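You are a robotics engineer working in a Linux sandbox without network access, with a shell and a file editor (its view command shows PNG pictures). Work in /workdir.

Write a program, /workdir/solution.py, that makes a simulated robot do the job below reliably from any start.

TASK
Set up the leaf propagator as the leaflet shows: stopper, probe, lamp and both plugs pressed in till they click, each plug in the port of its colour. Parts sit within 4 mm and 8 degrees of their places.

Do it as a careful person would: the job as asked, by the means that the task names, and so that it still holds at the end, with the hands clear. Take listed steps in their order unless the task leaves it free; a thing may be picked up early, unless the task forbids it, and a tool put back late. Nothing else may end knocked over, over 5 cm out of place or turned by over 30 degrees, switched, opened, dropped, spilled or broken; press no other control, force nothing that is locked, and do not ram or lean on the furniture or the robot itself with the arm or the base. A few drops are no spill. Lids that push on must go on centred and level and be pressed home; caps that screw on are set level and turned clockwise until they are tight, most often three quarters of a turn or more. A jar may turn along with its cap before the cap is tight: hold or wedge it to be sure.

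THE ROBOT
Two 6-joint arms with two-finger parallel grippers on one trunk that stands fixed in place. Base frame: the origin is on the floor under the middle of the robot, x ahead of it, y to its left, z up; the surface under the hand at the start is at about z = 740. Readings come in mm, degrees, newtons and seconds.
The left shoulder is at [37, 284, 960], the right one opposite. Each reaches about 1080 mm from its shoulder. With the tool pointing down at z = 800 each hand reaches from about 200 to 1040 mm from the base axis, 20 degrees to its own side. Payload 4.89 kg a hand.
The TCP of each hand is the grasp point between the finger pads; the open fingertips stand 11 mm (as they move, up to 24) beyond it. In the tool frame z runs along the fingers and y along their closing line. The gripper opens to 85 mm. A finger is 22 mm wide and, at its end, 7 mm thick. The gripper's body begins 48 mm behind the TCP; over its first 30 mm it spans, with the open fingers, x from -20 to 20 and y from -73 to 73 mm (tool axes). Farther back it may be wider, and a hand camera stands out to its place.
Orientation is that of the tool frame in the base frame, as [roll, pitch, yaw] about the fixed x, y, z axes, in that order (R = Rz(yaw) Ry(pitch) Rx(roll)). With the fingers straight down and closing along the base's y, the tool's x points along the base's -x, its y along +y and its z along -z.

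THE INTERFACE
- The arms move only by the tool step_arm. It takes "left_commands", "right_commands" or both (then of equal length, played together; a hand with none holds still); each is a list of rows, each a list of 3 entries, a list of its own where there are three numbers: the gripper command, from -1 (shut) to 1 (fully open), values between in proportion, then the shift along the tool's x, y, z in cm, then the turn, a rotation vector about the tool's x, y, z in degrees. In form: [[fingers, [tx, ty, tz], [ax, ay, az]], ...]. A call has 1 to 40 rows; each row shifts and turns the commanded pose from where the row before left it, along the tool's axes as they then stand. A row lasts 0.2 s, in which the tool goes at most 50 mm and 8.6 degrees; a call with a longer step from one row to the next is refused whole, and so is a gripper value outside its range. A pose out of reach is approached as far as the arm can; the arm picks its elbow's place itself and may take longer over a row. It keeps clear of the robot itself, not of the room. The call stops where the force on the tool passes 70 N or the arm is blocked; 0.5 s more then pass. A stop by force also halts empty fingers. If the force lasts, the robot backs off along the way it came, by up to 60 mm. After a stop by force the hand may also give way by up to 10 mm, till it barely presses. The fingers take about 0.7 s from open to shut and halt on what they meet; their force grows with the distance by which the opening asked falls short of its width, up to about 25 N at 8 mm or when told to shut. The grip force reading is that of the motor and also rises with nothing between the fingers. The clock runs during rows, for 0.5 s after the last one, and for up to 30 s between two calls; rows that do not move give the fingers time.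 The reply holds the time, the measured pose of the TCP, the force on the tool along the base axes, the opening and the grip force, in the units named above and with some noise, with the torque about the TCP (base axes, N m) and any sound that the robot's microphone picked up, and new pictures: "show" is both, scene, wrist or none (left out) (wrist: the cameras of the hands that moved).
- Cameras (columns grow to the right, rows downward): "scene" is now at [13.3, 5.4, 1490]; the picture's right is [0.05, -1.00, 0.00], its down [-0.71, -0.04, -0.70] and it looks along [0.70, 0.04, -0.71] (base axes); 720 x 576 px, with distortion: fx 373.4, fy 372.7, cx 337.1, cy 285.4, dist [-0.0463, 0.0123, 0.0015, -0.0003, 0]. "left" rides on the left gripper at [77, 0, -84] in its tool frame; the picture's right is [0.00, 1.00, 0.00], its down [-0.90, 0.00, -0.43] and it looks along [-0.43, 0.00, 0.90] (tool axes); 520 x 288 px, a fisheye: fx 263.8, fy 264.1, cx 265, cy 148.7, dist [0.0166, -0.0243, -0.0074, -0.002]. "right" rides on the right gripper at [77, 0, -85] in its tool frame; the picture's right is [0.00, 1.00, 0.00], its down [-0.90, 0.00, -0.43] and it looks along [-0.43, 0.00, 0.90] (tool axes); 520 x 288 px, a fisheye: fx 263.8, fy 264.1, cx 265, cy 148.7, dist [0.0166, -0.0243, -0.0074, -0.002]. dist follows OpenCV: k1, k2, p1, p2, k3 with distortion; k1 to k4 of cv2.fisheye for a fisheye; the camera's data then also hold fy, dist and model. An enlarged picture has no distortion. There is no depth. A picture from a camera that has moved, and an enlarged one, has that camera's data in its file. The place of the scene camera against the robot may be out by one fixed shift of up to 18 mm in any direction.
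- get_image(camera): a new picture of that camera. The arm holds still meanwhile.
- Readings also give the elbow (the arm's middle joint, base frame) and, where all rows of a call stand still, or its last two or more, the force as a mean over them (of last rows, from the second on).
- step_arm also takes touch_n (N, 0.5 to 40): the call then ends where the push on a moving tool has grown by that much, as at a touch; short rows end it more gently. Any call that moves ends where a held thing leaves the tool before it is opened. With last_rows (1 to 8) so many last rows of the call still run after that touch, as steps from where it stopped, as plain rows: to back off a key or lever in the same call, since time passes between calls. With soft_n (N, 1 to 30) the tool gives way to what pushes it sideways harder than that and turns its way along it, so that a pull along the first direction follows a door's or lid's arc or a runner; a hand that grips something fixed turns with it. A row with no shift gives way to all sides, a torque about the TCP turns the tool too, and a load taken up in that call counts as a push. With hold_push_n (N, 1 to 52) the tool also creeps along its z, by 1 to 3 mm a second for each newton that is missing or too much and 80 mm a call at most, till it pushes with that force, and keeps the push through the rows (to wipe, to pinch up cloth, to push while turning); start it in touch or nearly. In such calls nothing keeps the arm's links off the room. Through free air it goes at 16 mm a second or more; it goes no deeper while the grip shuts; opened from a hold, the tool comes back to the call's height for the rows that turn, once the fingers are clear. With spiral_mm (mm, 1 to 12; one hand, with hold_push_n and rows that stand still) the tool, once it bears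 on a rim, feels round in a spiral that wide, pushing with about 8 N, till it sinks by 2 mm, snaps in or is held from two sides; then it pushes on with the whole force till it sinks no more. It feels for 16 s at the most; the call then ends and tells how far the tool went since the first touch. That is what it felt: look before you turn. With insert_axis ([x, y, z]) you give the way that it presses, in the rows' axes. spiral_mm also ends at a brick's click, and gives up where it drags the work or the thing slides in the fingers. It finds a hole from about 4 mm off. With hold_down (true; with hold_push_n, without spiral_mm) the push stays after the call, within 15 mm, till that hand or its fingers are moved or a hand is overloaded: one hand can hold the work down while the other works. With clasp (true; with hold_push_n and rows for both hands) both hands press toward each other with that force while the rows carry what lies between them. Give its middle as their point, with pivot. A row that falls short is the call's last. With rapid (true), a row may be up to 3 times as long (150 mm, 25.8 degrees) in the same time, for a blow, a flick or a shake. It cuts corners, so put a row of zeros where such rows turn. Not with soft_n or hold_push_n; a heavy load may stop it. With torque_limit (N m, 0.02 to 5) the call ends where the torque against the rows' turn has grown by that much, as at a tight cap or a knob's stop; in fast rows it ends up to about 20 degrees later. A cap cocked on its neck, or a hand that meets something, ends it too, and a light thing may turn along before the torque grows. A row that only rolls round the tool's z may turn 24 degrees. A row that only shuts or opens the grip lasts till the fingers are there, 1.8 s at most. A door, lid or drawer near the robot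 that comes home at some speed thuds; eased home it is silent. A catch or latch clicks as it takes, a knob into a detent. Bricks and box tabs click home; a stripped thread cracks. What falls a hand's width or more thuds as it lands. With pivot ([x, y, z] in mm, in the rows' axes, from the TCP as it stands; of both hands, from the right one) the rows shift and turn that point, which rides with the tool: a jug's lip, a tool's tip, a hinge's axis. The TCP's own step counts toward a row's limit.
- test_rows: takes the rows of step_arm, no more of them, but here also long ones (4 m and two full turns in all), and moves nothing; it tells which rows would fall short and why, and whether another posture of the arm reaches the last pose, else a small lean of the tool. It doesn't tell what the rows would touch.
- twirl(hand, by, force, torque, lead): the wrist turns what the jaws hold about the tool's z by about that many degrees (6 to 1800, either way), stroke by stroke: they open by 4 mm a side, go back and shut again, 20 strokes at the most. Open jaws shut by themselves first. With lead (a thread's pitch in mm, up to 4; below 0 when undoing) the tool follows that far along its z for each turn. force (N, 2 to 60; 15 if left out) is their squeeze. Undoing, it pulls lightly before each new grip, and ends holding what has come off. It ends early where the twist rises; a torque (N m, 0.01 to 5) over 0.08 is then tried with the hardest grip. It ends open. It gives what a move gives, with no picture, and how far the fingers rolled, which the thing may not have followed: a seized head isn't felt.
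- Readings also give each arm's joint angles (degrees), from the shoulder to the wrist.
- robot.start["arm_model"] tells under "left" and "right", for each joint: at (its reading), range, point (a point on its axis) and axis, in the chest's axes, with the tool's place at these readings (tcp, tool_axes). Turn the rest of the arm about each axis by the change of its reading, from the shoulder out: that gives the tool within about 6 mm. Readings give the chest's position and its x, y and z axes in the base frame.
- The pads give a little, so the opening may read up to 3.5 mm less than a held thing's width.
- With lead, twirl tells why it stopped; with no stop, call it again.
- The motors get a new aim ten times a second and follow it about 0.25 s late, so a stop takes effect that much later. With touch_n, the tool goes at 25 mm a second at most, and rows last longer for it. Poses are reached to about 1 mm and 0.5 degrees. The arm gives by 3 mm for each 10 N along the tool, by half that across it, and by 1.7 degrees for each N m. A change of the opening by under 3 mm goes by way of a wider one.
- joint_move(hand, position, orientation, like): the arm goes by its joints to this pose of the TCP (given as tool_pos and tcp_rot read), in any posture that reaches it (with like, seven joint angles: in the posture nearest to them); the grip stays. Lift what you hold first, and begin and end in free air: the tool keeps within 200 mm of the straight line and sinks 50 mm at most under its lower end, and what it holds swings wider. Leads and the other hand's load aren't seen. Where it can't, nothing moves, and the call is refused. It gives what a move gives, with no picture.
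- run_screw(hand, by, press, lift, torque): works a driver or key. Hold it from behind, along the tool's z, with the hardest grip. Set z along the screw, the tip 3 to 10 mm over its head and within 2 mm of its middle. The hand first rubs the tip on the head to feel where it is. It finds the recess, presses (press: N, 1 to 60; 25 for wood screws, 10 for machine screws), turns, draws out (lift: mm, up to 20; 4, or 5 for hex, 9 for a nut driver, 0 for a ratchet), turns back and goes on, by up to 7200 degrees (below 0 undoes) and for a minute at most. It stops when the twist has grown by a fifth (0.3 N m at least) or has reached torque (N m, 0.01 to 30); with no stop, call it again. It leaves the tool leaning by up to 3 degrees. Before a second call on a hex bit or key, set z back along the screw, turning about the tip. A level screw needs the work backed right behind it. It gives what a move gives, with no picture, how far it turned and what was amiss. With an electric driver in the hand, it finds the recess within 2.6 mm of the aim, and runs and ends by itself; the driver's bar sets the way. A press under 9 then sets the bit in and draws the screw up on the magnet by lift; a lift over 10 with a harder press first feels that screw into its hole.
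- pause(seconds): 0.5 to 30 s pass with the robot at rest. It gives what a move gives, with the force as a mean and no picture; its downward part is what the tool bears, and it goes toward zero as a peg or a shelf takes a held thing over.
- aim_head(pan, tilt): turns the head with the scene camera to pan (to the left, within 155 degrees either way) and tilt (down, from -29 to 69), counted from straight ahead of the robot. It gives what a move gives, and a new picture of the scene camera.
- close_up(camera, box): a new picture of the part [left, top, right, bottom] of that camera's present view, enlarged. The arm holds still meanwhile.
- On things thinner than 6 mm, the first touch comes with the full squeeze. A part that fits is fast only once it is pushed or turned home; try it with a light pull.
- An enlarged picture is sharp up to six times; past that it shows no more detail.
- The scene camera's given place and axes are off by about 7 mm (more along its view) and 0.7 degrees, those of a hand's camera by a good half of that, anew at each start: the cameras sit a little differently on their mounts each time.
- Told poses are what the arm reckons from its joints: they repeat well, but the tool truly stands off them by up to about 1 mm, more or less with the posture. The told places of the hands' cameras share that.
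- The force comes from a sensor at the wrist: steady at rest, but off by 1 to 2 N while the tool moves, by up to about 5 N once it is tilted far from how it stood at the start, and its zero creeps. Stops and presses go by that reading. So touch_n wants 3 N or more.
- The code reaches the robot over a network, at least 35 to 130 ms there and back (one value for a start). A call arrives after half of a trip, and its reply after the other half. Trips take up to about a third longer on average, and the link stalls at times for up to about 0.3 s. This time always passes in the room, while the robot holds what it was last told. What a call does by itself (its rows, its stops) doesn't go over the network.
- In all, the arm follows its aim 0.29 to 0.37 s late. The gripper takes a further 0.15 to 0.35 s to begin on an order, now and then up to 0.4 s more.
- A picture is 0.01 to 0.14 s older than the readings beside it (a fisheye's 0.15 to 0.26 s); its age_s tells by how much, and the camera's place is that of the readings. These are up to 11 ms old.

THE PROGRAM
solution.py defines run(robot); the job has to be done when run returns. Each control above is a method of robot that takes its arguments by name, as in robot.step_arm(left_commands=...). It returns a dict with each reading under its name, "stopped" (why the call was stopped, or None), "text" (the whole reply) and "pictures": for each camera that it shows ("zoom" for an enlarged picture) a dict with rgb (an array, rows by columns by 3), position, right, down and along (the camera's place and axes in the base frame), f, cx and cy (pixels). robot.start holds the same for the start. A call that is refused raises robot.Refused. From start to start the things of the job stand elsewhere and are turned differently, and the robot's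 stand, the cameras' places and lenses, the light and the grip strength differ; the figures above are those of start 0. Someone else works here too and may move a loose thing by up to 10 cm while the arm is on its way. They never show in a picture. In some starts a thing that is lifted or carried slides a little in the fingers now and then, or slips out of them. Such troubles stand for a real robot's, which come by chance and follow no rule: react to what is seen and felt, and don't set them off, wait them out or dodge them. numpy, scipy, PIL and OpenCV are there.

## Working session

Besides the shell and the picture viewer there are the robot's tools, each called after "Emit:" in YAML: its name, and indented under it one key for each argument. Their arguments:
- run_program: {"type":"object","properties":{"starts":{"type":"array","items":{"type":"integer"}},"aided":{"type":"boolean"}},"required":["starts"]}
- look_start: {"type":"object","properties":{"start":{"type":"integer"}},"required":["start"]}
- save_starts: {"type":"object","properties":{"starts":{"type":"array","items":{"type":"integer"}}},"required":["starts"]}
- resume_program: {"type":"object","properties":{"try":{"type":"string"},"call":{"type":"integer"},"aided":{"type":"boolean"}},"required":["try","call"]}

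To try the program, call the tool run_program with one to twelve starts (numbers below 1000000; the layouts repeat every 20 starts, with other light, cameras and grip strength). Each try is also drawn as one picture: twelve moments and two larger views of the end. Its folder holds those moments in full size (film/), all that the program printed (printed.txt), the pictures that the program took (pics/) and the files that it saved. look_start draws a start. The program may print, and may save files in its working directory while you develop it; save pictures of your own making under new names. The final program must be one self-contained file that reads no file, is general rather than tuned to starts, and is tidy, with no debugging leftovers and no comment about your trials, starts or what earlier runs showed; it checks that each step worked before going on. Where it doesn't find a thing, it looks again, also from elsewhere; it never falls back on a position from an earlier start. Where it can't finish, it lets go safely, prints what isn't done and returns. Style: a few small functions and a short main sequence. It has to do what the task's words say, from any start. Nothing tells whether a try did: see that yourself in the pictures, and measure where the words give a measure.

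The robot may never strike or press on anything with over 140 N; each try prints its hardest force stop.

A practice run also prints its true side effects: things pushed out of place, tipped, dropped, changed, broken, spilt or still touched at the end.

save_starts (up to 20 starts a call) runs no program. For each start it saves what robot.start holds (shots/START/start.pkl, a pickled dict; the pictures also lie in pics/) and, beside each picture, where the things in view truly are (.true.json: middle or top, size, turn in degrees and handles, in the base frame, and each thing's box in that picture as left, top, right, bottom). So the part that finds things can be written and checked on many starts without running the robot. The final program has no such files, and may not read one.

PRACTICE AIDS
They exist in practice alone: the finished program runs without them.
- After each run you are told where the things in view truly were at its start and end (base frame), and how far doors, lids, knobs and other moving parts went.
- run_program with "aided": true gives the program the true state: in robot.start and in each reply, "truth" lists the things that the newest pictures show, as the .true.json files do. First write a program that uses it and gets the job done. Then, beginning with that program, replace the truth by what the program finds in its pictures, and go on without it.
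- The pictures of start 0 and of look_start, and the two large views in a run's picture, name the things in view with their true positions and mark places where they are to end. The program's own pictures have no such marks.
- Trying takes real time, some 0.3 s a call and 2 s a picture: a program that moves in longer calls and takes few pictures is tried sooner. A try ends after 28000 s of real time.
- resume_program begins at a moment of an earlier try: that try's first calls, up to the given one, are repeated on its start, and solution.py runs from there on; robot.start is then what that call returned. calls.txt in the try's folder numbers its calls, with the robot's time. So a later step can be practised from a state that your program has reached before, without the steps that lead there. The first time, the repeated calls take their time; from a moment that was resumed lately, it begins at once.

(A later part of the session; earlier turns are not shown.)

```bash
cd /workdir/dev; cat f_job.py; cat debug.py log.sh resume.sh
```

```text
# ---------------------------------------------------------------- the job

@dataclass
class Plan:
    """Which arm takes a part, how the part then sits in its hand, its width there, the opening before, and where it goes."""
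    arm: Arm
    held: np.ndarray
    width: float
    opening: float
    goal: np.ndarray


def lean(T):
    return angle(T[:3, 2], -UP)


def grasps(bench, arm, part):
    """The arm's clear ways of taking the part: cost, the part's pose in the hand, its width there and the opening before."""
    obstacles, covers = bench.obstacles(arm, part), bench.boxes(part)
    for (tips, width), slack in product(part.holds(), (8,) if part.lying and part.tied else (20, 7)):
        held = inv(tips @ shift(z=-tip(width)))
        T = part.pose @ inv(held)
        if lean(T) < 62:
            cost = arm.crowding([T, T @ shift(z=-30), T @ shift(z=-HOVER), shift(z=part.depth + 30) @ T], hand(width + slack), obstacles)
            cost += 3 * hidden((T @ shift(z=-HOVER) @ MOUNT)[:3, 3], part.middle[None], covers)[0]
            cost += isinstance(part, Peg) * max(0, 30 - angle(apply(inv(held), MOUNT[:3, 3]), UP)) / 5
            if cost < np.inf:
                yield cost + lean(T) / 20 + abs(arm.roll(T)) / 300 + 50 / slack + RANDOM.uniform(0, part.failures), held, width, width + slack


def plan(bench, part, goals):
    """The plan that takes the part to one of the goals (each with a cost) with the most room, or None."""
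    options = []
    for rank, arm in enumerate(bench.by_nearness(part.middle)):
        for (cost, held, *widths), (extra, goal) in product(grasps(bench, arm, part), goals):
            A, B = part.pose @ inv(held), goal @ inv(held)
            if lean(B) < 80:
                twist = np.arccos(np.clip((np.trace(goal[:3, :3].T @ part.pose[:3, :3]) - 1) / 2, -1, 1))
                cost += extra + 2 * rank + twist / 2 + lean(B) / 20 + (abs(arm.roll(B)) + 2 * abs(arm.roll(B) - arm.roll(A))) / 300
                options.append((cost, Plan(arm, held, *widths, goal)))
    least, best, obstacles = np.inf, None, {arm: bench.obstacles(arm, part) for arm in bench.arms}
    for cost, way in sorted(options, key=first)[:1500]:
        if cost < least:
            T = way.goal @ inv(way.held)
            cost += way.arm.crowding([T, T @ shift(z=-60), shift(z=part.depth + 30) @ T], hand(way.width + 9), obstacles[way.arm])
            least, best = min((least, best), (cost, way), key=first)
    return best


def confirm(bench, arm, part):
    """Makes sure that the part is still where it was seen, and refines its pose."""
    view = arm.look(part.middle, part.size + 20).behind(bench.boxes(part))
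    T, share = part.settle(part.pose, view)
    moved = np.linalg.norm(apply(T @ inv(part.pose), part.middle) - part.middle)
    if share < 0.35 or moved > 6:
        raise Trouble(f"the {part.name} is not where it was")
    part.views = (*part.views, view) if moved < 2.5 else (view,)
    part.pose = part.settle(part.pose, *part.views)[0]


def pick(bench, part, way):
    """Takes the part and lifts it."""
    arm = way.arm

    def grasp(short=0):
        return part.pose @ inv(way.held) @ shift(z=-short)

    arm.grip(way.opening)
    bench.travel(arm, grasp(HOVER))
    confirm(bench, arm, part)
    try:
        arm.reach(grasp(40))
        arm.reach(grasp(), stride=10, touch_n=6)
        confirm(bench, arm, part)
        if gap(arm.pose, grasp()) > 2:
            arm.reach(grasp(), stride=2, touch_n=6)
        x, _, z = (inv(arm.pose) @ grasp())[:3, 3]
        arm.grip(0)
        if not way.width - 5 < arm.width < way.width + 2.5:
            raise Trouble(f"the fingers did not close on the {part.name}")
    except Trouble:
        let_go(arm)
        raise
    arm.load, arm.held = part, shift(x, 0, z) @ way.held
    arm.reach(shift(z=part.depth + 30) @ arm.pose, stride=8)


def in_hand(arm, view):
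    """How well the held part fits the view, and its pose in the hand: as it was taken or, if that doesn't fit, as it has slid."""
    part, pinch = arm.load, shift(z=tip(arm.width) - 10)
    plain, points, found = [(points, "any") for points, _ in part.shapes], corners(part.boxes), []
    for x, z, a in product((0, -6, 6), (0, -6, 6, 12), (0, -10, 10, -22, 22)):
        T = arm.pose @ pinch @ shift(x, 0, z) @ turn("y", a) @ inv(pinch) @ arm.held
        for shapes, reach in [(part.shapes, 5)] * bool(found) + [(plain, 1.5 + part.size / 40)]:
            T, share = fit([view], shapes, T, np.array([1.5, 0.4, 1.5, 0.4, 2, 0.4]) / (1 if found else 3), reach, inv(T) @ arm.pose @ pinch)
        slid = np.linalg.norm(apply(T, points) - apply(arm.pose @ arm.held, points), axis=1).mean()
        found.append((share - 0.1 * bool(found) - slid / (40 + part.size), inv(arm.pose) @ T))
        if not found[1:] and share > 0.65 * min(1, len(outline(view, inv(view.pose) @ T, plain)[0]) / 20):
            break
    return max(found, key=first)


def take_aim(bench, arm, holder, target):
    """Looks at how the part sits in the fingers, and at the thing that it is to go into."""
    part = arm.load
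    middle = apply(arm.pose @ arm.held @ inv(part.pose), part.middle)
    view = arm.look((apply(target, part.depth * UP * (not part.clicks)) + middle) / 2, part.size + 35)
    pads = placed(arm.pose, fingers(arm.width - 3))
    share, held = in_hand(arm, view.behind(pads).ignoring(placed(target, [block(22, 22, -9, 1)] * isinstance(part, Peg))))
    if share > 0.35:
        arm.held = held
    view = view.behind(bench.boxes(holder) + placed(arm.pose @ arm.held, part.boxes))
    T, share = fit([view], holder.shapes, holder.pose, [1.5, 1.5, 0.3, 0.1, 0.1, 0.5], 2.5)
    if share > 0.4:
        holder.pose = T


def push(arm, force, **options):
    """Pushes straight down."""
    arm.step([STILL] * 5, hold_push_n=force, insert_axis=(-arm.pose[2, :3]).tolist(), **options)


def insert(bench, arm, holder, goal):
    """Puts the held part into its place on the holder, presses it till it clicks if it is to, and lets go."""
    part, seat, link = arm.load, inv(holder.pose) @ goal, bench.link
    clicks = part.clicks and holder is not bench.block

    def over(height):
        return shift(z=height) @ holder.pose @ seat @ inv(arm.held)

    bench.travel(arm, over(part.depth + 30))
    for attempt in range(3):
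        take_aim(bench, arm, holder, holder.pose @ seat)
        arm.reach(over(part.depth + 20), over(part.depth + 5), stride=10)
        link.sounds.clear()
        arm.go(over(-3), stride=2, touch_n=4)
        if arm.holding and not link.heard("snap") and (clicks or arm.pose[2, 3] > over(2)[2, 3]):
            push(arm, 20 if clicks else 8, spiral_mm=4 + 2 * attempt)
        if not arm.holding:
            break
        if link.heard("snap") or (attempt or not clicks) and -4 < arm.pose[2, 3] - over(0)[2, 3] < 2 + attempt:
            bench.clicked += [part] * link.heard("snap")
            return let_go(arm)
        arm.reach(shift(z=over(part.depth + 30)[2, 3] - arm.pose[2, 3]) @ arm.pose, stride=10)
    raise Trouble(f"the {part.name} did not go in")


def set_down(bench, arm, goal):
    """Lowers the held part till it touches, at the goal if there is a way there, and lets go."""
    with suppress(Trouble):
        bench.travel(arm, shift(z=arm.load.depth + 30) @ goal @ inv(arm.held))
        arm.reach(shift(z=arm.load.depth + 10) @ goal @ inv(arm.held), stride=10)
    if arm.holding:
        arm.go(shift(z=TABLE - arm.pose[2, 3]) @ arm.pose, stride=3, touch_n=4)
    let_go(arm)


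def let_go(arm):
    """Opens the fingers a little and draws the hand back."""
    if arm.load:
        arm.load.pose = arm.pose @ arm.held
        if not arm.holding:
            arm.load.pose[2, 3] = TABLE
    arm.load = None
    arm.grip(max(arm.opening, arm.width + 9))
    arm.go(arm.pose @ shift(z=-60), stride=10)


def press_home(bench, part):
    """Presses on top of a part that stands in its place, with the shut fingers."""
    top = apply(part.pose, corners(part.boxes)[:, 2].max() * UP)
    arm = bench.by_nearness(top)[0]
    poses = [pose(top + (tip(0) + 10) * UP) @ turn("z", yaw) @ DOWN for yaw in range(0, 360, 30)]
    above = min(poses, key=lambda T: arm.crowding([shift(z=-12) @ T], hand(0), bench.obstacles(arm, part)) + abs(arm.roll(T)) / 100)
    arm.grip(0)
    bench.travel(arm, above)
    if arm.go(shift(z=-16) @ above, stride=2, touch_n=4):
        push(arm, 25)
        bench.clicked.append(part)
    arm.reach(shift(z=30) @ above)


def in_place(part, goal):
    tilt, twist = angle(part.pose[:3, 2], UP), angle(goal[:3, 0], part.pose[:3, 0])
    return gap(part.pose, goal) < 3 and tilt < min(np.degrees(3 / part.size) + 1, 7) and (twist < 4 or isinstance(part, Peg))


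def haul(bench, arm, part):
    """With the other end of its lead in the hand, lifts a part out of a tight corner and lowers it onto a free spot."""
    spare, obstacles = min(bench.spare(part), key=first)[1], bench.obstacles(arm)
    above = [pose([*xy, TABLE + LEAD + 180], arm.pose[:3, :3]) for xy in np.linspace(part.middle[:2], spare[:2, 3], 20)]
    above = [T for T in above if arm.crowding([T], hand(0), obstacles) < 3]
    if above and not arm.go(above[0], above[-1], shift(z=-160) @ above[-1], stride=10, touch_n=6):
        part.pose = spare


def carry(bench, part, holder, goals, hauling=False):
    """Takes the part to one of its places or, if it lies too awkwardly for that, lays it out anew."""
    direct = plan(bench, part, [(0, goal) for goal in goals])
    way = direct or plan(bench, part, bench.spare(part))
    if part is bench.probe and (not way or too_short(bench, part.tied, goals[0]) and part.failures < 3):
        return park(bench, part.tied, hauling=not way)
    if not way:
        raise Trouble(f"no way to take the {part.name}")
    try:
        pick(bench, part, way)
        if hauling:
            haul(bench, way.arm, part.tied)
        if direct:
            insert(bench, way.arm, holder, way.goal)
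    finally:
        if way.arm.load:
            set_down(bench, way.arm, part.pose if direct else way.goal)


def park(bench, plug, hauling=False):
    """Moves a plug to the spare hole of the parts block, or back to its own place if that hole is taken."""
    bench.inspect(bench.block)
    bench.find(plug)
    hole = bench.block.pose @ shift(*SPARE_HOLE)
    hole = hole if bench.vacant(plug, hole) else plug.pose
    carry(bench, plug, bench.block, [hole @ turn("z", spin) for spin in plug.spins()], hauling)


def too_short(bench, plug, goal):
    """Whether the plug's lead would not reach the goal unless the plug is parked nearer."""
    hole = bench.block.pose @ shift(*SPARE_HOLE)
    return plug.pose is not None and bench.vacant(plug, hole) and gap(plug.pose, goal) > max(LEAD - 40, gap(hole, goal) + 30)


def install(bench, part, holder, seats):
    """Puts a part in one of its seats, and tries again until it is heard to click or seen to be there."""
    for _ in range(12):
        goals = [holder.pose @ seat @ turn("z", spin) for seat in seats for spin in part.spins()
                 if all(gap(holder.pose @ seat, other.pose) > 10 for other in bench.done if other.name == part.name)]
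        try:
            bench.find(part)
            if not any(in_place(part, goal) for goal in goals):
                carry(bench, part, holder, goals)
            elif part.clicks:
                press_home(bench, part)
            else:
                return bench.done.append(part)
        except Trouble as trouble:
            print(f"Trying again: {trouble}")
            part.failures += 1
        if part in bench.clicked:
            return bench.done.append(part)
    raise Trouble(f"the {part.name} could not be put in its place")


def steps(bench):
    """Each part, the thing that it goes on and its seats there, in the leaflet's order."""
    return [(bench.grid, bench.base, [shift(*WELL, FLOOR)]),
            *((cell, bench.grid, [shift(*hole) for hole in HOLES]) for cell in bench.cells),
            (bench.dome, bench.base, [shift(*WELL, LEDGE)]),
            (bench.stopper, bench.dome, [shift(-40, 0, VENT)]),
            (bench.probe, bench.dome, [shift(40, 0, VENT)]),
            (bench.lamp, bench.base, [shift(*SOCKET, DECK)]),
            (bench.blue_plug, bench.base, [shift(*BLUE_PORT, DECK)]),
            (bench.yellow_plug, bench.base, [shift(*YELLOW_PORT, DECK)])]


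def get_ready(bench):
    """Surveys the bench, calibrates both hands' cameras and looks closely at what stands about the parts block."""
    bench.survey()
    for arm in bench.arms:
        if not any(bench.calibrate(arm, rolls) for rolls in ((-65, 0, 65), (100, 30, -40), (-100, -30, 40))):
            raise Trouble(f"the {arm.side} camera does not show the base clearly")
    bench.inspect(bench.block)
    for part in [bench.lamp, *bench.pegs]:
        with suppress(Trouble):
            bench.find(part)


def run(robot):
    bench = Bench(robot)
    try:
        get_ready(bench)
        for step in steps(bench):
            install(bench, *step)
    except Trouble as trouble:
        print(f"Stopped: {trouble}")
    for arm in bench.arms:
        with suppress(Trouble):
            bench.travel(arm, arm.rest)
    print("Not done:", ", ".join(part.name for part, *_ in steps(bench) if part not in bench.done) or "nothing")




# ================= dev only
import time as _t, pickle as _p, sys as _s, traceback as _tb
np.set_printoptions(precision=1,suppress=True,linewidth=200)
_N={'grid':'cell grid','cell':'leaf cutting cell','dome':'clear dome','lamp':'grow lamp','stopper':'vent stopper','probe':'blue probe','base':'propagator base'}
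_S=dict(n=0,t0=_t.time(),k=0,bench=None,truth=[],view=None)
_print=print; _LOG=open('log.txt','w')
def _log(*a): _print(f"[{_S['n']} {_t.time()-_S['t0']:.0f}s]",*a,flush=True,file=_LOG)
def print(*a): _log(*a); _print(_S['n'],' '.join(map(str,a))[:70])
_call=Link.call
def call(self,name,**k):
    r=_call(self,name,**k); _S['n']+=1
    if name=='close_up' and r.get('truth'): _S['truth']=r['truth']['things'] if isinstance(r['truth'],dict) else r['truth']
    if name=='step_arm':
        side='left' if 'left_commands' in k else 'right'; opt={a:(np.round(b,2) if a=='insert_axis' else b) for a,b in k.items() if 'commands' not in a}
        extra=[l for l in r['text'].split('\n') if 'joints allow' not in l and not l.startswith(('left_','right_','time_s','chest','head pan','truth'))]
        if True:
            _log(side,len(k[side+'_commands']),opt or '',np.array(r[side+'_tool_pos']),'F',np.array(r[side+'_contact_force']),'w',r[side+'_grip_width'],'|',' '.join(extra)[:330])
    return r
Link.call=call
def _pic(tag,view,items):
    im=view.rgb[:,:,::-1].astype(np.uint8).copy()
    for T,shapes,v in items:
        C=inv(view.pose)@T
        for u,w in view.pixels(C,outline(v,C,shapes)[0]): cv2.circle(im,(int(u*16),int(w*16)),14,(255,0,255),-1,cv2.LINE_AA,4)
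    cv2.putText(im,f"{_S['n']} {tag}",(4,16),0,.55,(0,255,255),2); cv2.imwrite(f"d{_S['n']:03d}.jpg",im)
def _dump(view,**k):
    _p.dump(dict(rgb=view.rgb.astype(np.uint8),f=view.f,cx=view.middle[0],cy=view.middle[1],pose=view.pose,centre=view.centre,radius=view.radius,covers=view.covers,truth=_S['truth'],
      poses=[t.pose for t in _S['bench'].things],arms=[(a.pose,a.mount,a.width,a.held,a.load and _S['bench'].things.index(a.load)) for a in _S['bench'].arms],**k),open(f"v{_S['n']:03d}.pkl",'wb'))
def _err(part,T):
    ts=[t for t in _S['truth'] if t['name']==_N.get(part.name,part.name)]
    if not ts or T is None: return ''
    m=apply(T@inv(part.pose),part.middle); t=min(ts,key=lambda t:np.linalg.norm(m-t['centre']))
    return f"true {t['centre']} yaw {t.get('yaw')} tilt {t.get('tilt')} err {m-t['centre']}"
def _show(T): return f"{T[:3,3]} yaw {heading(T[:,0]):.1f} tilt {angle(T[:3,2],UP):.1f}"
_rec=Bench.recognise
def recognise(self,part,view,*a,**k):
    _dump(view,part=self.things.index(part)); ok=_rec(self,part,view,*a,**k); v=view.behind(self.boxes(part))
    share=align([(v,part.shapes,lambda x:inv(v.pose)@part.pose)],[1],.6)[1][0] if part.pose is not None else 0
    _log('see',part.name,ok,f'{share:.2f}',_show(part.pose),_err(part,part.pose)); _pic(f'{part.name} {ok} {share:.2f}',view,[(part.pose,part.shapes,v)]); return ok
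Bench.recognise=recognise
_look=Arm.look
def look(self,*a): _S['view']=_look(self,*a); return _S['view']
Arm.look=look
def _share(v,shapes,T): return align([(v,shapes,lambda x:inv(v.pose)@T)],[1],.6)[1][0]
_aim=take_aim
def take_aim(bench,arm,holder,target):
    h,P=arm.held,holder.pose; part=arm.load
    try: _aim(bench,arm,holder,target)
    finally:
        v=_S['view']; _dump(v,part=bench.things.index(part),held0=h,holder=bench.things.index(holder),holder0=P); d=arm.held@inv(h); T=arm.pose@arm.held
        w=v.behind(bench.boxes(holder)+placed(T,part.boxes))
        _log('aim',part.name,f'{_share(v,part.shapes,T):.2f}','held moved',arm.held[:3,3]-h[:3,3],Rotation.from_matrix(d[:3,:3]).as_rotvec(degrees=True),f'holder {_share(w,holder.shapes,holder.pose):.2f} moved',holder.pose[:3,3]-P[:3,3],_err(part,T))
        _pic('aim '+part.name,v,[(T,part.shapes,v),(holder.pose,holder.shapes,w)])
_conf=confirm
def confirm(bench,arm,part):
    P=part.pose
    try: _conf(bench,arm,part)
    finally:
        v=_S['view']; Q=part.pose; part.pose=P; _dump(v,part=bench.things.index(part)); part.pose=Q; w=v.behind(bench.boxes(part))
        _log('confirm',part.name,f'{_share(w,part.shapes,Q):.2f}','moved',Q[:3,3]-P[:3,3],f'tilt {angle(Q[:3,2],UP):.0f}',_err(part,Q)); _pic('confirm '+part.name,v,[(Q,part.shapes,w)])
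_haul=haul
def haul(bench,arm,part):
    def go(*goals,**k):
        for g in goals:
            r=Arm.go(arm,g,**k); im=bench.link.zoom('scene',np.array([470,230]),np.array([200,160]))['rgb']; cv2.imwrite(f"d{_S['n']:03d}.jpg",im[:,:,::-1])
            _log('haul',g[:3,3],r,[t['centre'] for t in _S['truth'] if t['name']=='blue probe'])
            if r: return r
    arm.go=go
    try: _haul(bench,arm,part)
    finally: del arm.go
_plan=plan
def plan(bench,part,goals):
    r=_plan(bench,part,goals)
    if r: g=part.pose@inv(r.held); e=r.goal@inv(r.held); _log('plan',part.name,r.arm.side,f'roll {r.arm.roll(g):.0f}>{r.arm.roll(e):.0f} lean {lean(g):.0f}>{lean(e):.0f} open {r.opening}',_show(r.goal))
    else: _log('plan',part.name,None)
    return r
_cal=Bench.calibrate
def calibrate(self,arm,rolls): ok=_cal(self,arm,rolls); _log(ok,'calibrated',arm.side,(inv(MOUNT)@arm.mount)[:3,3],_show(self.base.pose),_err(self.base,self.base.pose)); return ok
Bench.calibrate=calibrate
_init=Bench.__init__
def __init__(self,robot): _init(self,robot); _S['bench']=self
Bench.__init__=__init__
_inst=install
def install(bench,part,holder,seat):
    st=bench.link.robot.start
    _p.dump(dict(n=_S['n'],poses=[t.pose for t in bench.things],mounts=[a.mount for a in bench.arms],corr=bench.link.correction,done=[bench.things.index(t) for t in bench.done],clicked=[bench.things.index(t) for t in bench.clicked],
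      start={k:({c:{a:(np.shape(b) if a=='rgb' else b) for a,b in p.items()} for c,p in v.items()} if k=='pictures' else v) for k,v in st.items() if k!='truth'},state={k:v for k,v in bench.link.state.items() if k not in('truth','pictures')}),open(f"s{_S['n']:03d}_{part.name.replace(' ','')}.pkl",'wb'))
    _log('=== install',part.name); return _inst(bench,part,holder,seat)
_run=run
def run(robot):
    _S.update(n=0,t0=_t.time())
    try: _run(robot)
    except Exception: _tb.print_exc(file=_s.stdout)
    _log('end')
#!/bin/bash
# log.sh RUN [from] [to] [width]
f=$(ls /workdir/runs/$1/log.txt /workdir/runs/$1/printed.txt 2>/dev/null | head -1)
sed 's/[a-z]* joints allow a turn[^]]*\]//; s/the commanded pose now lies on.*got//; s/stopped in row [0-9]* ([a-z]* hand): the force on the tool changed by as much as was asked;/TOUCH/; s/stopped in row 5 ([a-z]* hand)://; s/; the commanded pose is now the measured one//; s/the [a-z]* tool went since the first touch/went/; s/.insert_axis.: array([^)]*)//; s/  */ /g' $f | awk -v a=${2:-0} -v b=${3:-99999} '{ if (match($0,/^\[[0-9]+/)) n=substr($0,2,RLENGTH-1)+0; if (n>=a && n<=b) print }' | grep -Ev '^\[[0-9]+ [0-9]+s\] (left|right) [0-9]+ (\{.touch_n.: 6\} )?\[.*\| *$' | cut -c1-${4:-230}
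#!/bin/bash
# resume.sh RUN N : builds a solution that goes on from the state dump at call N of that run
cd /workdir/dev
f=$(ls ../runs/$1*/s$(printf %03d $2)_*.pkl | head -1)
python - $f <<'P' > /tmp/hook.py
import sys,base64
print("import base64 as _b\n_R=_p.loads(_b.b64decode(%r))"%base64.b64encode(open(sys.argv[1],'rb').read()))
print('''
def _restore(self):
    for t,T in zip(self.things,_R['poses']): t.pose=T
    for a,m in zip(self.arms,_R['mounts']): a.mount=m
    self.link.correction=_R['corr']; self.done[:]=[self.things[k] for k in _R['done']]; self.clicked[:]=[self.things[k] for k in _R['clicked']]; _S['n']=_R['n']
Bench.survey=_restore
get_ready=lambda bench:bench.survey()
_inst2=install
def install(bench,part,holder,seat):
    if part not in bench.done: _inst2(bench,part,holder,seat)
_run2=run
def run(robot):
    st=_R['start']; st['pictures']={c:{**p,'rgb':np.zeros(p['rgb'],'u1')} for c,p in st['pictures'].items()}
    robot.start={**st,**_R['state'],'pictures':st['pictures']}; _run2(robot)
''')
P
cat /tmp/hook.py $3 > /tmp/hook2.py; ./build.sh /tmp/hook2.py; echo $f
```

```bash
cd /workdir/dev; ls ../runs | tail -20; ./log.sh 021_start3 355 412 260
```

```text
014_start7
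015_start4
016_start4
017_start0
017_start13
018_start13
019_start1
019_start12
019_start15
019_start18
019_start3
019_start8
021_start1
021_start11
021_start12
021_start18
021_start3
021_start4
021_start6
021_start8
[356 2015s] aim probe 0.62 held moved [0.3 0.1 0.2] [-0. 0. 0.] holder 0.73 moved [-2.2 0. -0.1] true [634.0, -69.0, 889.0] yaw 167.0 tilt 0 err [0. 0.3 0.3]
[358 2048s] left 16 {'touch_n': 4} [614.1 -72.1 870.5] F [-0.8 3.6 -3.5] w 16.0 | TOUCH 
[359 2062s] left 5 {'hold_push_n': 20, , 'spiral_mm': 4} [614.8 -72.2 859.3] F [ 0.2 3. -1.5] w 16.0 | went: [0.7, -0.1, -10.1] heard: snap it sank and bears again, or is held from two sides
[361 2067s] === install lamp
[365 2078s] see lamp True 0.97 [ 769.8 -259.4 772. ] yaw -89.8 tilt 2.1 true [709.0, -260.0, 835.0] yaw -90.0 tilt 2 err [-0.3 0.5 -0.3]
[365 2078s] plan lamp right roll 2>20 lean 2>0 open 42 [725.7 -29. 770.1] yaw -89.9 tilt 0.0
[369 2088s] confirm lamp 0.92 moved [ 0. -0.1 0.2] tilt 2 true [709.0, -260.0, 835.0] yaw -90.0 tilt 2 err [-0.3 0.4 -0.1]
[373 2095s] confirm lamp 0.94 moved [0.8 1. 0.6] tilt 3 true [709.0, -260.0, 835.0] yaw -90.0 tilt 2 err [0.1 1. 0.1]
[378 2124s] aim lamp 0.76 held moved [-0.4 -0. 0. ] [ 0. -0.2 -0.1] holder 0.94 moved [-1.1 -0.6 0. ] true [666.0, -30.0, 884.0] yaw -90.0 tilt 0 err [0.3 0.6 0.4]
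[380 2136s] right 16 {'touch_n': 4} [727.9 -29.6 938. ] F [-0.1 -0.6 0.8] w 22.0 | TOUCH 
[381 2207s] right 5 {'hold_push_n': 20, , 'spiral_mm': 4} [727.2 -25.9 936.3] F [-0.6 0.7 9.8] w 22.0 | went: [-0.7, 3.6, -0.8]
[384 2218s] aim lamp 0.76 held moved [ 0.8 0. -0. ] [0. 0.3 0. ] holder 0.97 moved [ 0.2 -0.1 -0. ] true [663.0, -27.0, 882.0] yaw -90.0 tilt 2 err [ 0.7 -0.2 0.2]
[386 2231s] right 15 {'touch_n': 4} [727.2 -30. 936.2] F [-0.3 -0.5 0.7] w 22.0 | TOUCH 
[387 2293s] right 5 {'hold_push_n': 20, , 'spiral_mm': 6} [726. -26.4 918.9] F [-1.8 -0.9 2.6] w 22.0 | went: [-1.3, 3.8, -16.6] it sank and bears again, or is held from two sides
[391 2305s] see lamp True 0.98 [722.4 -30. 773.1] yaw -90.1 tilt 2.0 true [663.0, -28.0, 835.0] yaw -90.0 tilt 3 err [-1.1 -0.5 1.4]
[391 2306s] plan lamp right roll 21>20 lean 2>0 open 42 [724.8 -29.7 770.1] yaw -89.9 tilt 0.0
[395 2312s] confirm lamp 0.93 moved [ 2. -0.2 0.4] tilt 3 true [663.0, -28.0, 835.0] yaw -90.0 tilt 3 err [-0.1 -0.6 0.8]
[399 2318s] confirm lamp 0.81 moved [0.5 0.3 0. ] tilt 3 true [663.0, -28.0, 835.0] yaw -90.0 tilt 3 err [ 0.2 -0.5 0.6]
[404 2337s] aim lamp 0.74 held moved [-0.3 0. -0. ] [ 0. -0.1 0. ] holder 0.96 moved [-0. 0.4 -0. ] true [666.0, -31.0, 884.0] yaw -90.0 tilt 0 err [-0.2 0.7 1.4]
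[406 2357s] right 15 {'touch_n': 4} [728.7 -29.6 919.8] F [-0.1 -0.6 1.4] w 22.0 | TOUCH 
[407 2368s] right 5 {'hold_push_n': 20, , 'spiral_mm': 4} [728.5 -29.6 917.3] F [ 0.3 -0.9 1.1] w 22.0 | went: [-0.2, 0.0, -2.0] heard: snap it sank and bears again, or is held from two sides
[408 2371s] right 1 [728.5 -29.7 917.1] F [-0.3 -0.3 -0.2] w 30.8 | heard: pop
[409 2373s] === install blue plug
[412 2381s] see blue plug True 0.88 [ 815.7 -139.6 747. ] yaw 102.3 tilt 90.4 true [814.0, -134.0, 747.0] yaw -168.0 tilt 90 err [ 0.4 0.7 -0. ]
[412 2381s] plan blue plug right roll 98>32 lean 20>70 open 22 [ 604.6 -142.8 770. ] yaw -70.0 tilt 0.0
```

```bash
cd /workdir/dev; cat sheet.py; cd ../runs/021_start3; python ../../dev/sheet.py /tmp/s.png 2 600 d378.jpg d384.jpg d391.jpg d404.jpg; ls | head -80 | tr '\n' ' '; ls film
```

```text
import cv2,numpy as np,sys
def sheet(ims,out,cols=3,size=None,labels=None):
    ims=[cv2.imread(i) if isinstance(i,str) else i for i in ims]
    if size: ims=[cv2.resize(i,(size,int(size*i.shape[0]/i.shape[1])),interpolation=cv2.INTER_AREA) for i in ims]
    h=max(i.shape[0] for i in ims); w=max(i.shape[1] for i in ims)
    ims=[cv2.copyMakeBorder(i,0,h-i.shape[0],0,w-i.shape[1],0) for i in ims]
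    if labels:
        for i,l in zip(ims,labels): cv2.putText(i,str(l),(4,16),0,0.55,(0,255,255),2)
    while len(ims)%cols: ims.append(np.zeros_like(ims[0]))
    cv2.imwrite(out,np.vstack([np.hstack(ims[k:k+cols]) for k in range(0,len(ims),cols)]))
if __name__=='__main__':
    sheet(sys.argv[4:],sys.argv[1],int(sys.argv[2]),int(sys.argv[3]) or None,[a.split('/')[-1][:-4] for a in sys.argv[4:]])
calls.txt d028.jpg d031.jpg d034.jpg d037.jpg d040.jpg d043.jpg d046.jpg d050.jpg d054.jpg d059.jpg d065.jpg d069.jpg d073.jpg d077.jpg d082.jpg d088.jpg d091.jpg d095.jpg d099.jpg d104.jpg d110.jpg d113.jpg d117.jpg d121.jpg d126.jpg d132.jpg d135.jpg d139.jpg d143.jpg d148.jpg d154.jpg d157.jpg d161.jpg d165.jpg d170.jpg d176.jpg d180.jpg d184.jpg d188.jpg d193.jpg d200.jpg d205.jpg d209.jpg d219.jpg d223.jpg d227.jpg d232.jpg d242.jpg d244.jpg d251.jpg d253.jpg d255.jpg d258.jpg d260.jpg d262.jpg d271.jpg d276.jpg d280.jpg d285.jpg d289.jpg d294.jpg d298.jpg d303.jpg d307.jpg d312.jpg d316.jpg d322.jpg d327.jpg d331.jpg d342.jpg d346.jpg d350.jpg d356.jpg d365.jpg d369.jpg d373.jpg d378.jpg d384.jpg d391.jpg 00_0s.png
01_55s.png
02_98s.png
03_126s.png
04_180s.png
05_254s.png
06_358s.png
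07_498s.png
08_664s.png
09_810s.png
10_979s.png
11_1123s.png
```

View /tmp/s.png

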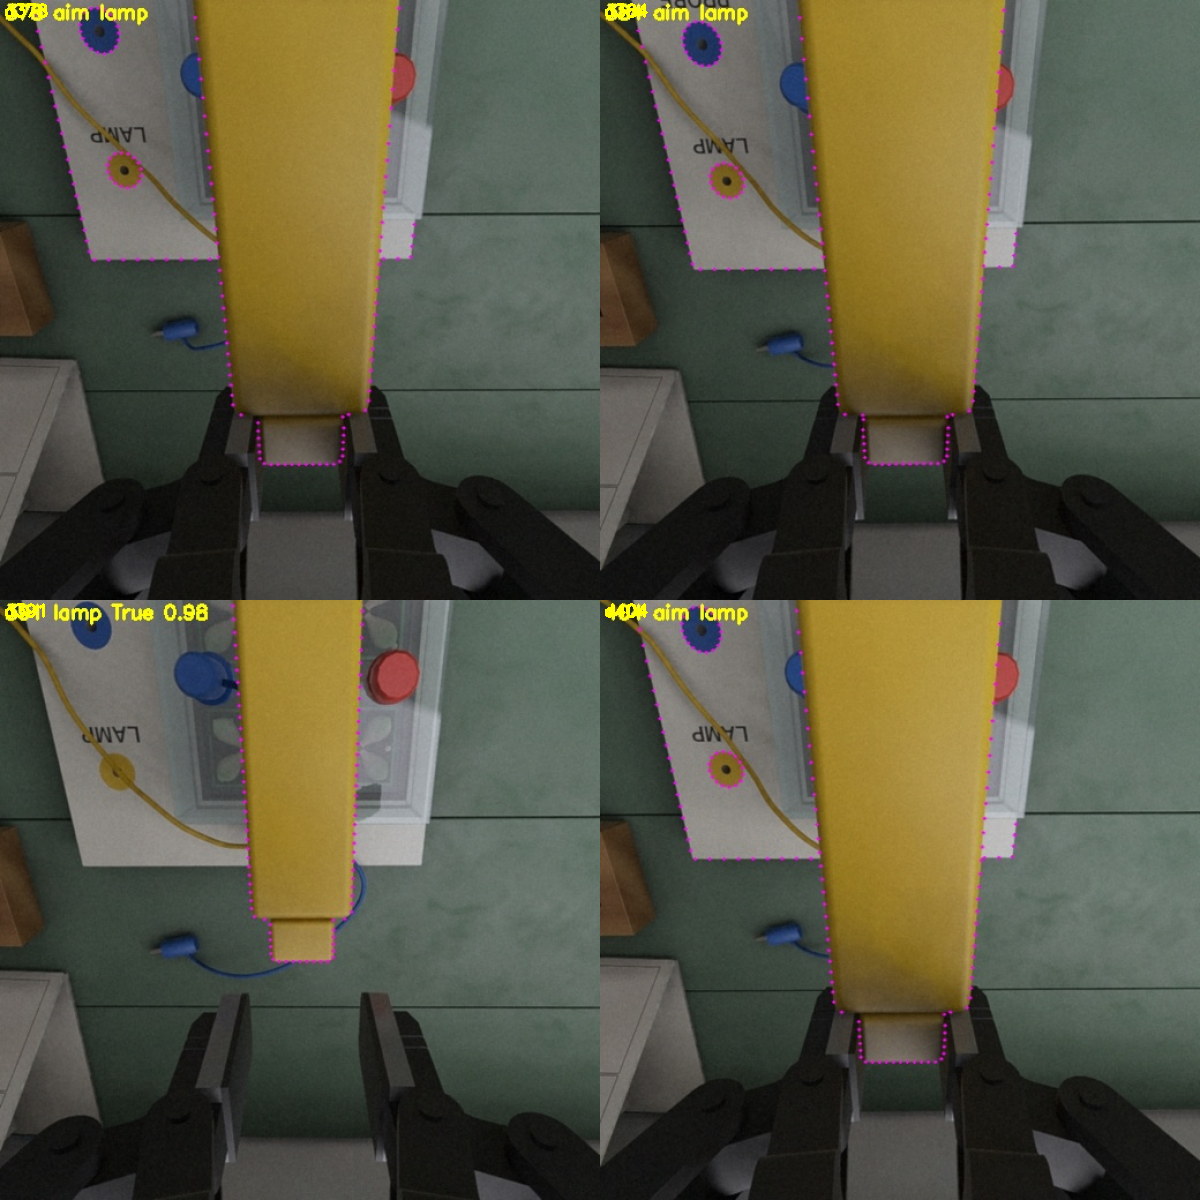

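```bash
cd /workdir/runs; for r in 021_start1 021_start4 021_start6 021_start11 021_start12 019_start15; do echo == $r; ../dev/log.sh $r 0 9999 210 | awk '/install lamp/{p=1} /install blue plug/{p=0} p' | grep -v 'confirm\|plan'; done
```

```text
== 021_start1
[270 1292s] === install lamp
[273 1301s] see lamp True 0.85 [ 680.5 -253.4 772.7] yaw -76.3 tilt 1.6 true [623.0, -270.0, 835.0] yaw -76.0 tilt 2 err [-1. 1.5 1. ]
[286 1359s] aim lamp 0.74 held moved [-0.3 0. -0.1] [ 0. -0.1 -0.1] holder 1.00 moved [ 0.1 -0.5 0.1] true [666.0, 21.0, 884.0] yaw -90.0 tilt 1 err [-0.2 0.1 0.6]
[288 1381s] right 15 {'touch_n': 4} [728. 20.1 916.2] F [ 2.4 0.1 -0.1] w 22.0 | heard: snap TOUCH 
== 021_start4
[293 1468s] === install lamp
[297 1484s] see lamp True 0.97 [ 711.2 -132.7 772.5] yaw -85.4 tilt 2.0 true [651.0, -138.0, 835.0] yaw -86.0 tilt 2 err [-0.6 0.8 0.4]
[310 1548s] aim lamp 0.72 held moved [ 1. -0. -0.] [-0. 0.4 -0.1] holder 1.00 moved [-0.9 0.7 0. ] true [616.0, 69.0, 885.0] yaw -90.0 tilt 1 err [-0.5 0.8 0.4]
[312 1613s] right 15 {'touch_n': 4} [678.8 70.9 918. ] F [ 2.9 -1.1 -0.8] w 22.0 | heard: snap TOUCH 
== 021_start6
[272 1414s] === install lamp
[275 1423s] see lamp True 0.93 [ 739.9 -258.5 772. ] yaw -85.5 tilt 1.8 true [680.0, -263.0, 835.0] yaw -86.0 tilt 2 err [-0.7 0. 0.1]
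[286 1450s] Trying again: the fingers did not close on the lamp
[288 1453s] see lamp True 0.94 [ 740.3 -258.2 773. ] yaw -85.6 tilt 2.2 true [680.0, -263.0, 835.0] yaw -86.0 tilt 2 err [-0.7 0.3 0.6]
[301 1510s] aim lamp 0.70 held moved [-0.2 0. 0.1] [ 0. -0.2 -0. ] holder 0.92 moved [-0.7 0.9 0.1] true [668.0, -29.0, 884.0] yaw -90.0 tilt 1 err [-0.5 -0.3 1. ]
[303 1534s] right 16 {'touch_n': 4} [728.2 -29.4 917.3] F [ 1. 0.2 -0.4] w 22.1 | heard: snap TOUCH 
== 021_start11
[292 1362s] === install lamp
[296 1374s] see lamp True 0.96 [ 742.1 -186. 772.1] yaw -83.6 tilt 1.7 true [682.0, -191.0, 835.0] yaw -84.0 tilt 2 err [-0.1 -1. 0.4]
[309 1443s] aim lamp 0.57 held moved [-1.4 -0. 0.5] [-0. -0.8 0. ] holder 0.99 moved [-0.2 0.3 -0. ] true [719.0, 70.0, 882.0] yaw -90.0 tilt 3 err [-2.3 0.7 2.6]
[311 1458s] right 15 {'touch_n': 4} [778.3 70.8 937.1] F [-0.3 -0.7 0.5] w 21.8 | TOUCH 
[312 1545s] right 5 {'hold_push_n': 20, , 'spiral_mm': 4} [779.1 70.5 936.3] F [-2. 0.2 8.2] w 21.8 | went: [0.9, -0.1, -0.7]
[315 1577s] aim lamp 0.59 held moved [-1.3 -0. 0. ] [-0. -0.5 0. ] holder 0.93 moved [-0.3 -0.2 -0. ] true [721.0, 70.0, 878.0] yaw -90.0 tilt 2 err [-2.1 0.9 2.9]
[317 1713s] right 16 {'touch_n': 4} [777.6 70.5 936.4] F [0. 0.1 0. ] w 21.8 | TOUCH 
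[318 1973s] right 5 {'hold_push_n': 20, , 'spiral_mm': 6} [772.4 67.9 935.2] F [ 0.2 -0.9 8.3] w 21.8 | went: [-5.3, -2.5, -1.2]
[321 2111s] aim lamp 0.54 held moved [-1.3 -0. -0.1] [ 0. -0.5 0. ] holder 0.94 moved [-0.1 -0.3 0. ] true [714.0, 68.0, 876.0] yaw -89.0 tilt 4 err [-3.4 -0. 3.5]
[323 2122s] right 16 {'touch_n': 4} [777.9 69.6 935.5] F [ 0.1 -0.7 0.6] w 21.8 | TOUCH 
[324 2197s] right 5 {'hold_push_n': 20, , 'spiral_mm': 8} [771.2 70.9 934.2] F [ 0.1 -2.3 6. ] w 21.8 | went: [-6.3, 1.3, -1.2]
[328 2255s] right 40 {'touch_n': 4} [ 741.1 -184.2 936.1] F [-0.9 -0.6 1.3] w 21.8 | TOUCH 
[330 2273s] Trying again: the lamp did not go in
[332 2281s] see lamp False 0.01 [ 743.4 -183.7 789.7] yaw -84.1 tilt 2.1 true [693.0, -202.0, 779.0] yaw 156.0 tilt 106 err [-10.4 11.9 73.4]
[334 2291s] see lamp True 0.66 [ 775.4 -173.5 795.8] yaw 148.5 tilt 103.3 true [693.0, -202.0, 779.0] yaw 156.0 tilt 106 err [ 0.9 -0.8 3.9]
[336 2301s] see lamp True 0.85 [ 774.1 -173.3 798.3] yaw 154.2 tilt 104.9 true [693.0, -202.0, 779.0] yaw 156.0 tilt 106 err [ 0.1 -0.4 3.3]
[350 2403s] aim lamp 0.56 held moved [ 0.2 0.1 -0.1] [-0. -0.1 -0.1] holder 0.85 moved [ 0.4 -0.8 -0. ] true [715.0, 73.0, 883.0] yaw -89.0 tilt 1 err [-0. -2.4 1.4]
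[352 2421s] right 16 {'touch_n': 4} [775.1 48. 896.5] F [2. 1.8 0.1] w 16.0 | TOUCH 
[353 2502s] right 5 {'hold_push_n': 20, , 'spiral_mm': 4} [773. 43.7 895.7] F [4.3 1.4 6.3] w 16.0 | went: [-2.0, -4.0, -0.8]
[356 2516s] aim lamp 0.55 held moved [ 1.1 -0.1 1.2] [ 0. 1.1 -0. ] holder 0.41 moved [-0. -0.6 0. ] true [714.0, 69.0, 880.0] yaw -89.0 tilt 3 err [-0.7 -4.4 0.9]
[358 2535s] right 16 {'touch_n': 4} [775.6 48.7 896.7] F [1.6 2.1 0.1] w 16.0 | TOUCH 
[359 2628s] right 5 {'hold_push_n': 20, , 'spiral_mm': 6} [776.9 44.4 895.4] F [2.4 4. 5.9] w 16.0 | went: [1.4, -4.2, -0.9]
[362 2641s] aim lamp 0.52 held moved [0.9 0. 1.2] [ 0.1 1.2 -0. ] holder 0.58 moved [0.3 0.3 0. ] true [717.0, 67.0, 881.0] yaw -88.0 tilt 4 err [ 0.3 -4.8 0.9]
[364 2660s] right 16 {'touch_n': 4} [775.1 49.3 896.7] F [1.7 2.3 0.3] w 16.0 | TOUCH 
[365 2743s] right 5 {'hold_push_n': 20, , 'spiral_mm': 8} [779.5 47.2 896. ] F [0.3 2.1 6.2] w 16.0 | went: [4.3, -1.8, -0.6]
[369 2813s] right 28 {'touch_n': 4} [ 671.7 -128.3 792.7] F [-2.5 -0.2 1.9] w 16.0 | TOUCH 
[371 2823s] Trying again: the lamp did not go in
[374 2831s] see lamp True 0.75 [ 771.6 -171. 805. ] yaw 153.4 tilt 107.3 true [692.0, -200.0, 782.0] yaw 157.0 tilt 108 err [-0.7 -0.9 4.8]
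[387 2941s] aim lamp 0.66 held moved [-1.4 -1.6 3.6] [ 0.4 -0.4 -0.5] holder 0.92 moved [ 0.5 -0.1 -0.1] true [718.0, 72.0, 883.0] yaw -91.0 tilt 1 err [-0.3 0.8 -0.1]
[389 2974s] right 16 {'touch_n': 4} [775.6 44.2 896. ] F [1.4 2.7 0. ] w 16.0 | TOUCH 
[390 3025s] right 5 {'hold_push_n': 20, , 'spiral_mm': 4} [775.4 46.3 875.7] F [-0.2 -0.1 -0.7] w 16.0 | went: [-0.4, 2.3, -20.5] heard: snap it sank and bears again, or is held from two sides
== 021_start12
[314 1560s] === install lamp
[315 1712s] right 31 [ 778.6 -326.1 1020.6] F [-0.1 -0.5 0.4] w 25.6 | hardest press of base, trunk or arm so far: 89 N stops so far: 1
[317 2011s] see lamp True 0.95 [ 847.9 -278.6 772.1] yaw -92.7 tilt 1.9 true [788.0, -275.0, 835.0] yaw -93.0 tilt 2 err [-0.9 -0.6 0. ]
[318 2034s] right 1 [ 778.6 -326. 1020.6] F [ 0.3 -0.5 0.3] w 42.4 | hardest press of base, trunk or arm so far: 89 N stops so far: 1
[319 2037s] right 14 [ 843.7 -277.5 998.7] F [-0.3 -0.5 0.7] w 42.4 | hardest press of base, trunk or arm so far: 89 N stops so far: 1
[322 2043s] right 2 [ 844.2 -278.1 958.2] F [ 0. -1. 0.5] w 42.4 | hardest press of base, trunk or arm so far: 89 N stops so far: 1
[323 2045s] right 5 {'touch_n': 6} [ 845.5 -278.1 918.6] F [ 0.5 -0.8 1.1] w 42.4 | hardest press of base, trunk or arm so far: 89 N stops so far: 1
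[326 2054s] right 1 [ 845.4 -278.1 919.5] F [ 0.2 -1.2 2. ] w 22.1 | hardest press of base, trunk or arm so far: 89 N stops so far: 1
[327 2062s] right 8 [ 846.3 -278.8 968.3] F [ 0.5 -1.2 -0.4] w 22.1 | hardest press of base, trunk or arm so far: 89 N stops so far: 1
[328 2071s] right 10 [827.7 -78.4 966. ] F [-0.2 -1.7 -0.5] w 22.1 | hardest press of base, trunk or arm so far: 89 N stops so far: 1
[330 2075s] aim lamp 0.78 held moved [-0. 0.1 0.3] [ 0. -0.1 0.2] holder 1.00 moved [-0.6 -0.5 -0. ] true [766.0, -78.0, 884.0] yaw -90.0 tilt 0 err [0.2 0.2 0.6]
[331 2081s] right 5 [827.6 -80.7 941.6] F [ 0.5 -1.1 0.2] w 22.1 | hardest press of base, trunk or arm so far: 89 N stops so far: 1
[332 2094s] right 16 {'touch_n': 4} [828.2 -80.5 917. ] F [-0.3 -0.7 -1.1] w 22.1 | heard: snap hardest press of base, trunk or arm so far: 89 N stops so far: 1 TOUCH 
[333 2099s] right 1 [827.8 -80.5 918.4] F [ 2.1 -1. 0.6] w 30.8 | hardest press of base, trunk or arm so far: 89 N stops so far: 1
[334 2104s] right 7 [827.8 -80.3 977.7] F [-0.1 -0.4 0.6] w 30.8 | hardest press of base, trunk or arm so far: 89 N stops so far: 1
== 019_start15
[259 789s] === install lamp
[262 795s] see lamp True 0.94 [ 678.4 -219.4 772.2] yaw -94.9 tilt 2.7 true [618.0, -213.0, 835.0] yaw -95.0 tilt 3 err [-0.4 0.8 -0.1]
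[273 851s] right 19 [677.8 70.2 966.3] F [-0.4 -0.1 -0.3] w 21.8 | heard: thud
[275 856s] aim lamp 0.75 held moved [-0.8 0. -0.4] [ 0. -0.1 0.1] holder 0.94 moved [-0.4 -0.5 0. ] true [617.0, 70.0, 885.0] yaw -90.0 tilt 0 err [-0.3 0.3 0.1]
[277 875s] right 15 {'touch_n': 4} [678.3 70.2 915.5] F [ 1.9 0.8 -1.3] w 21.8 | heard: snap TOUCH 
```

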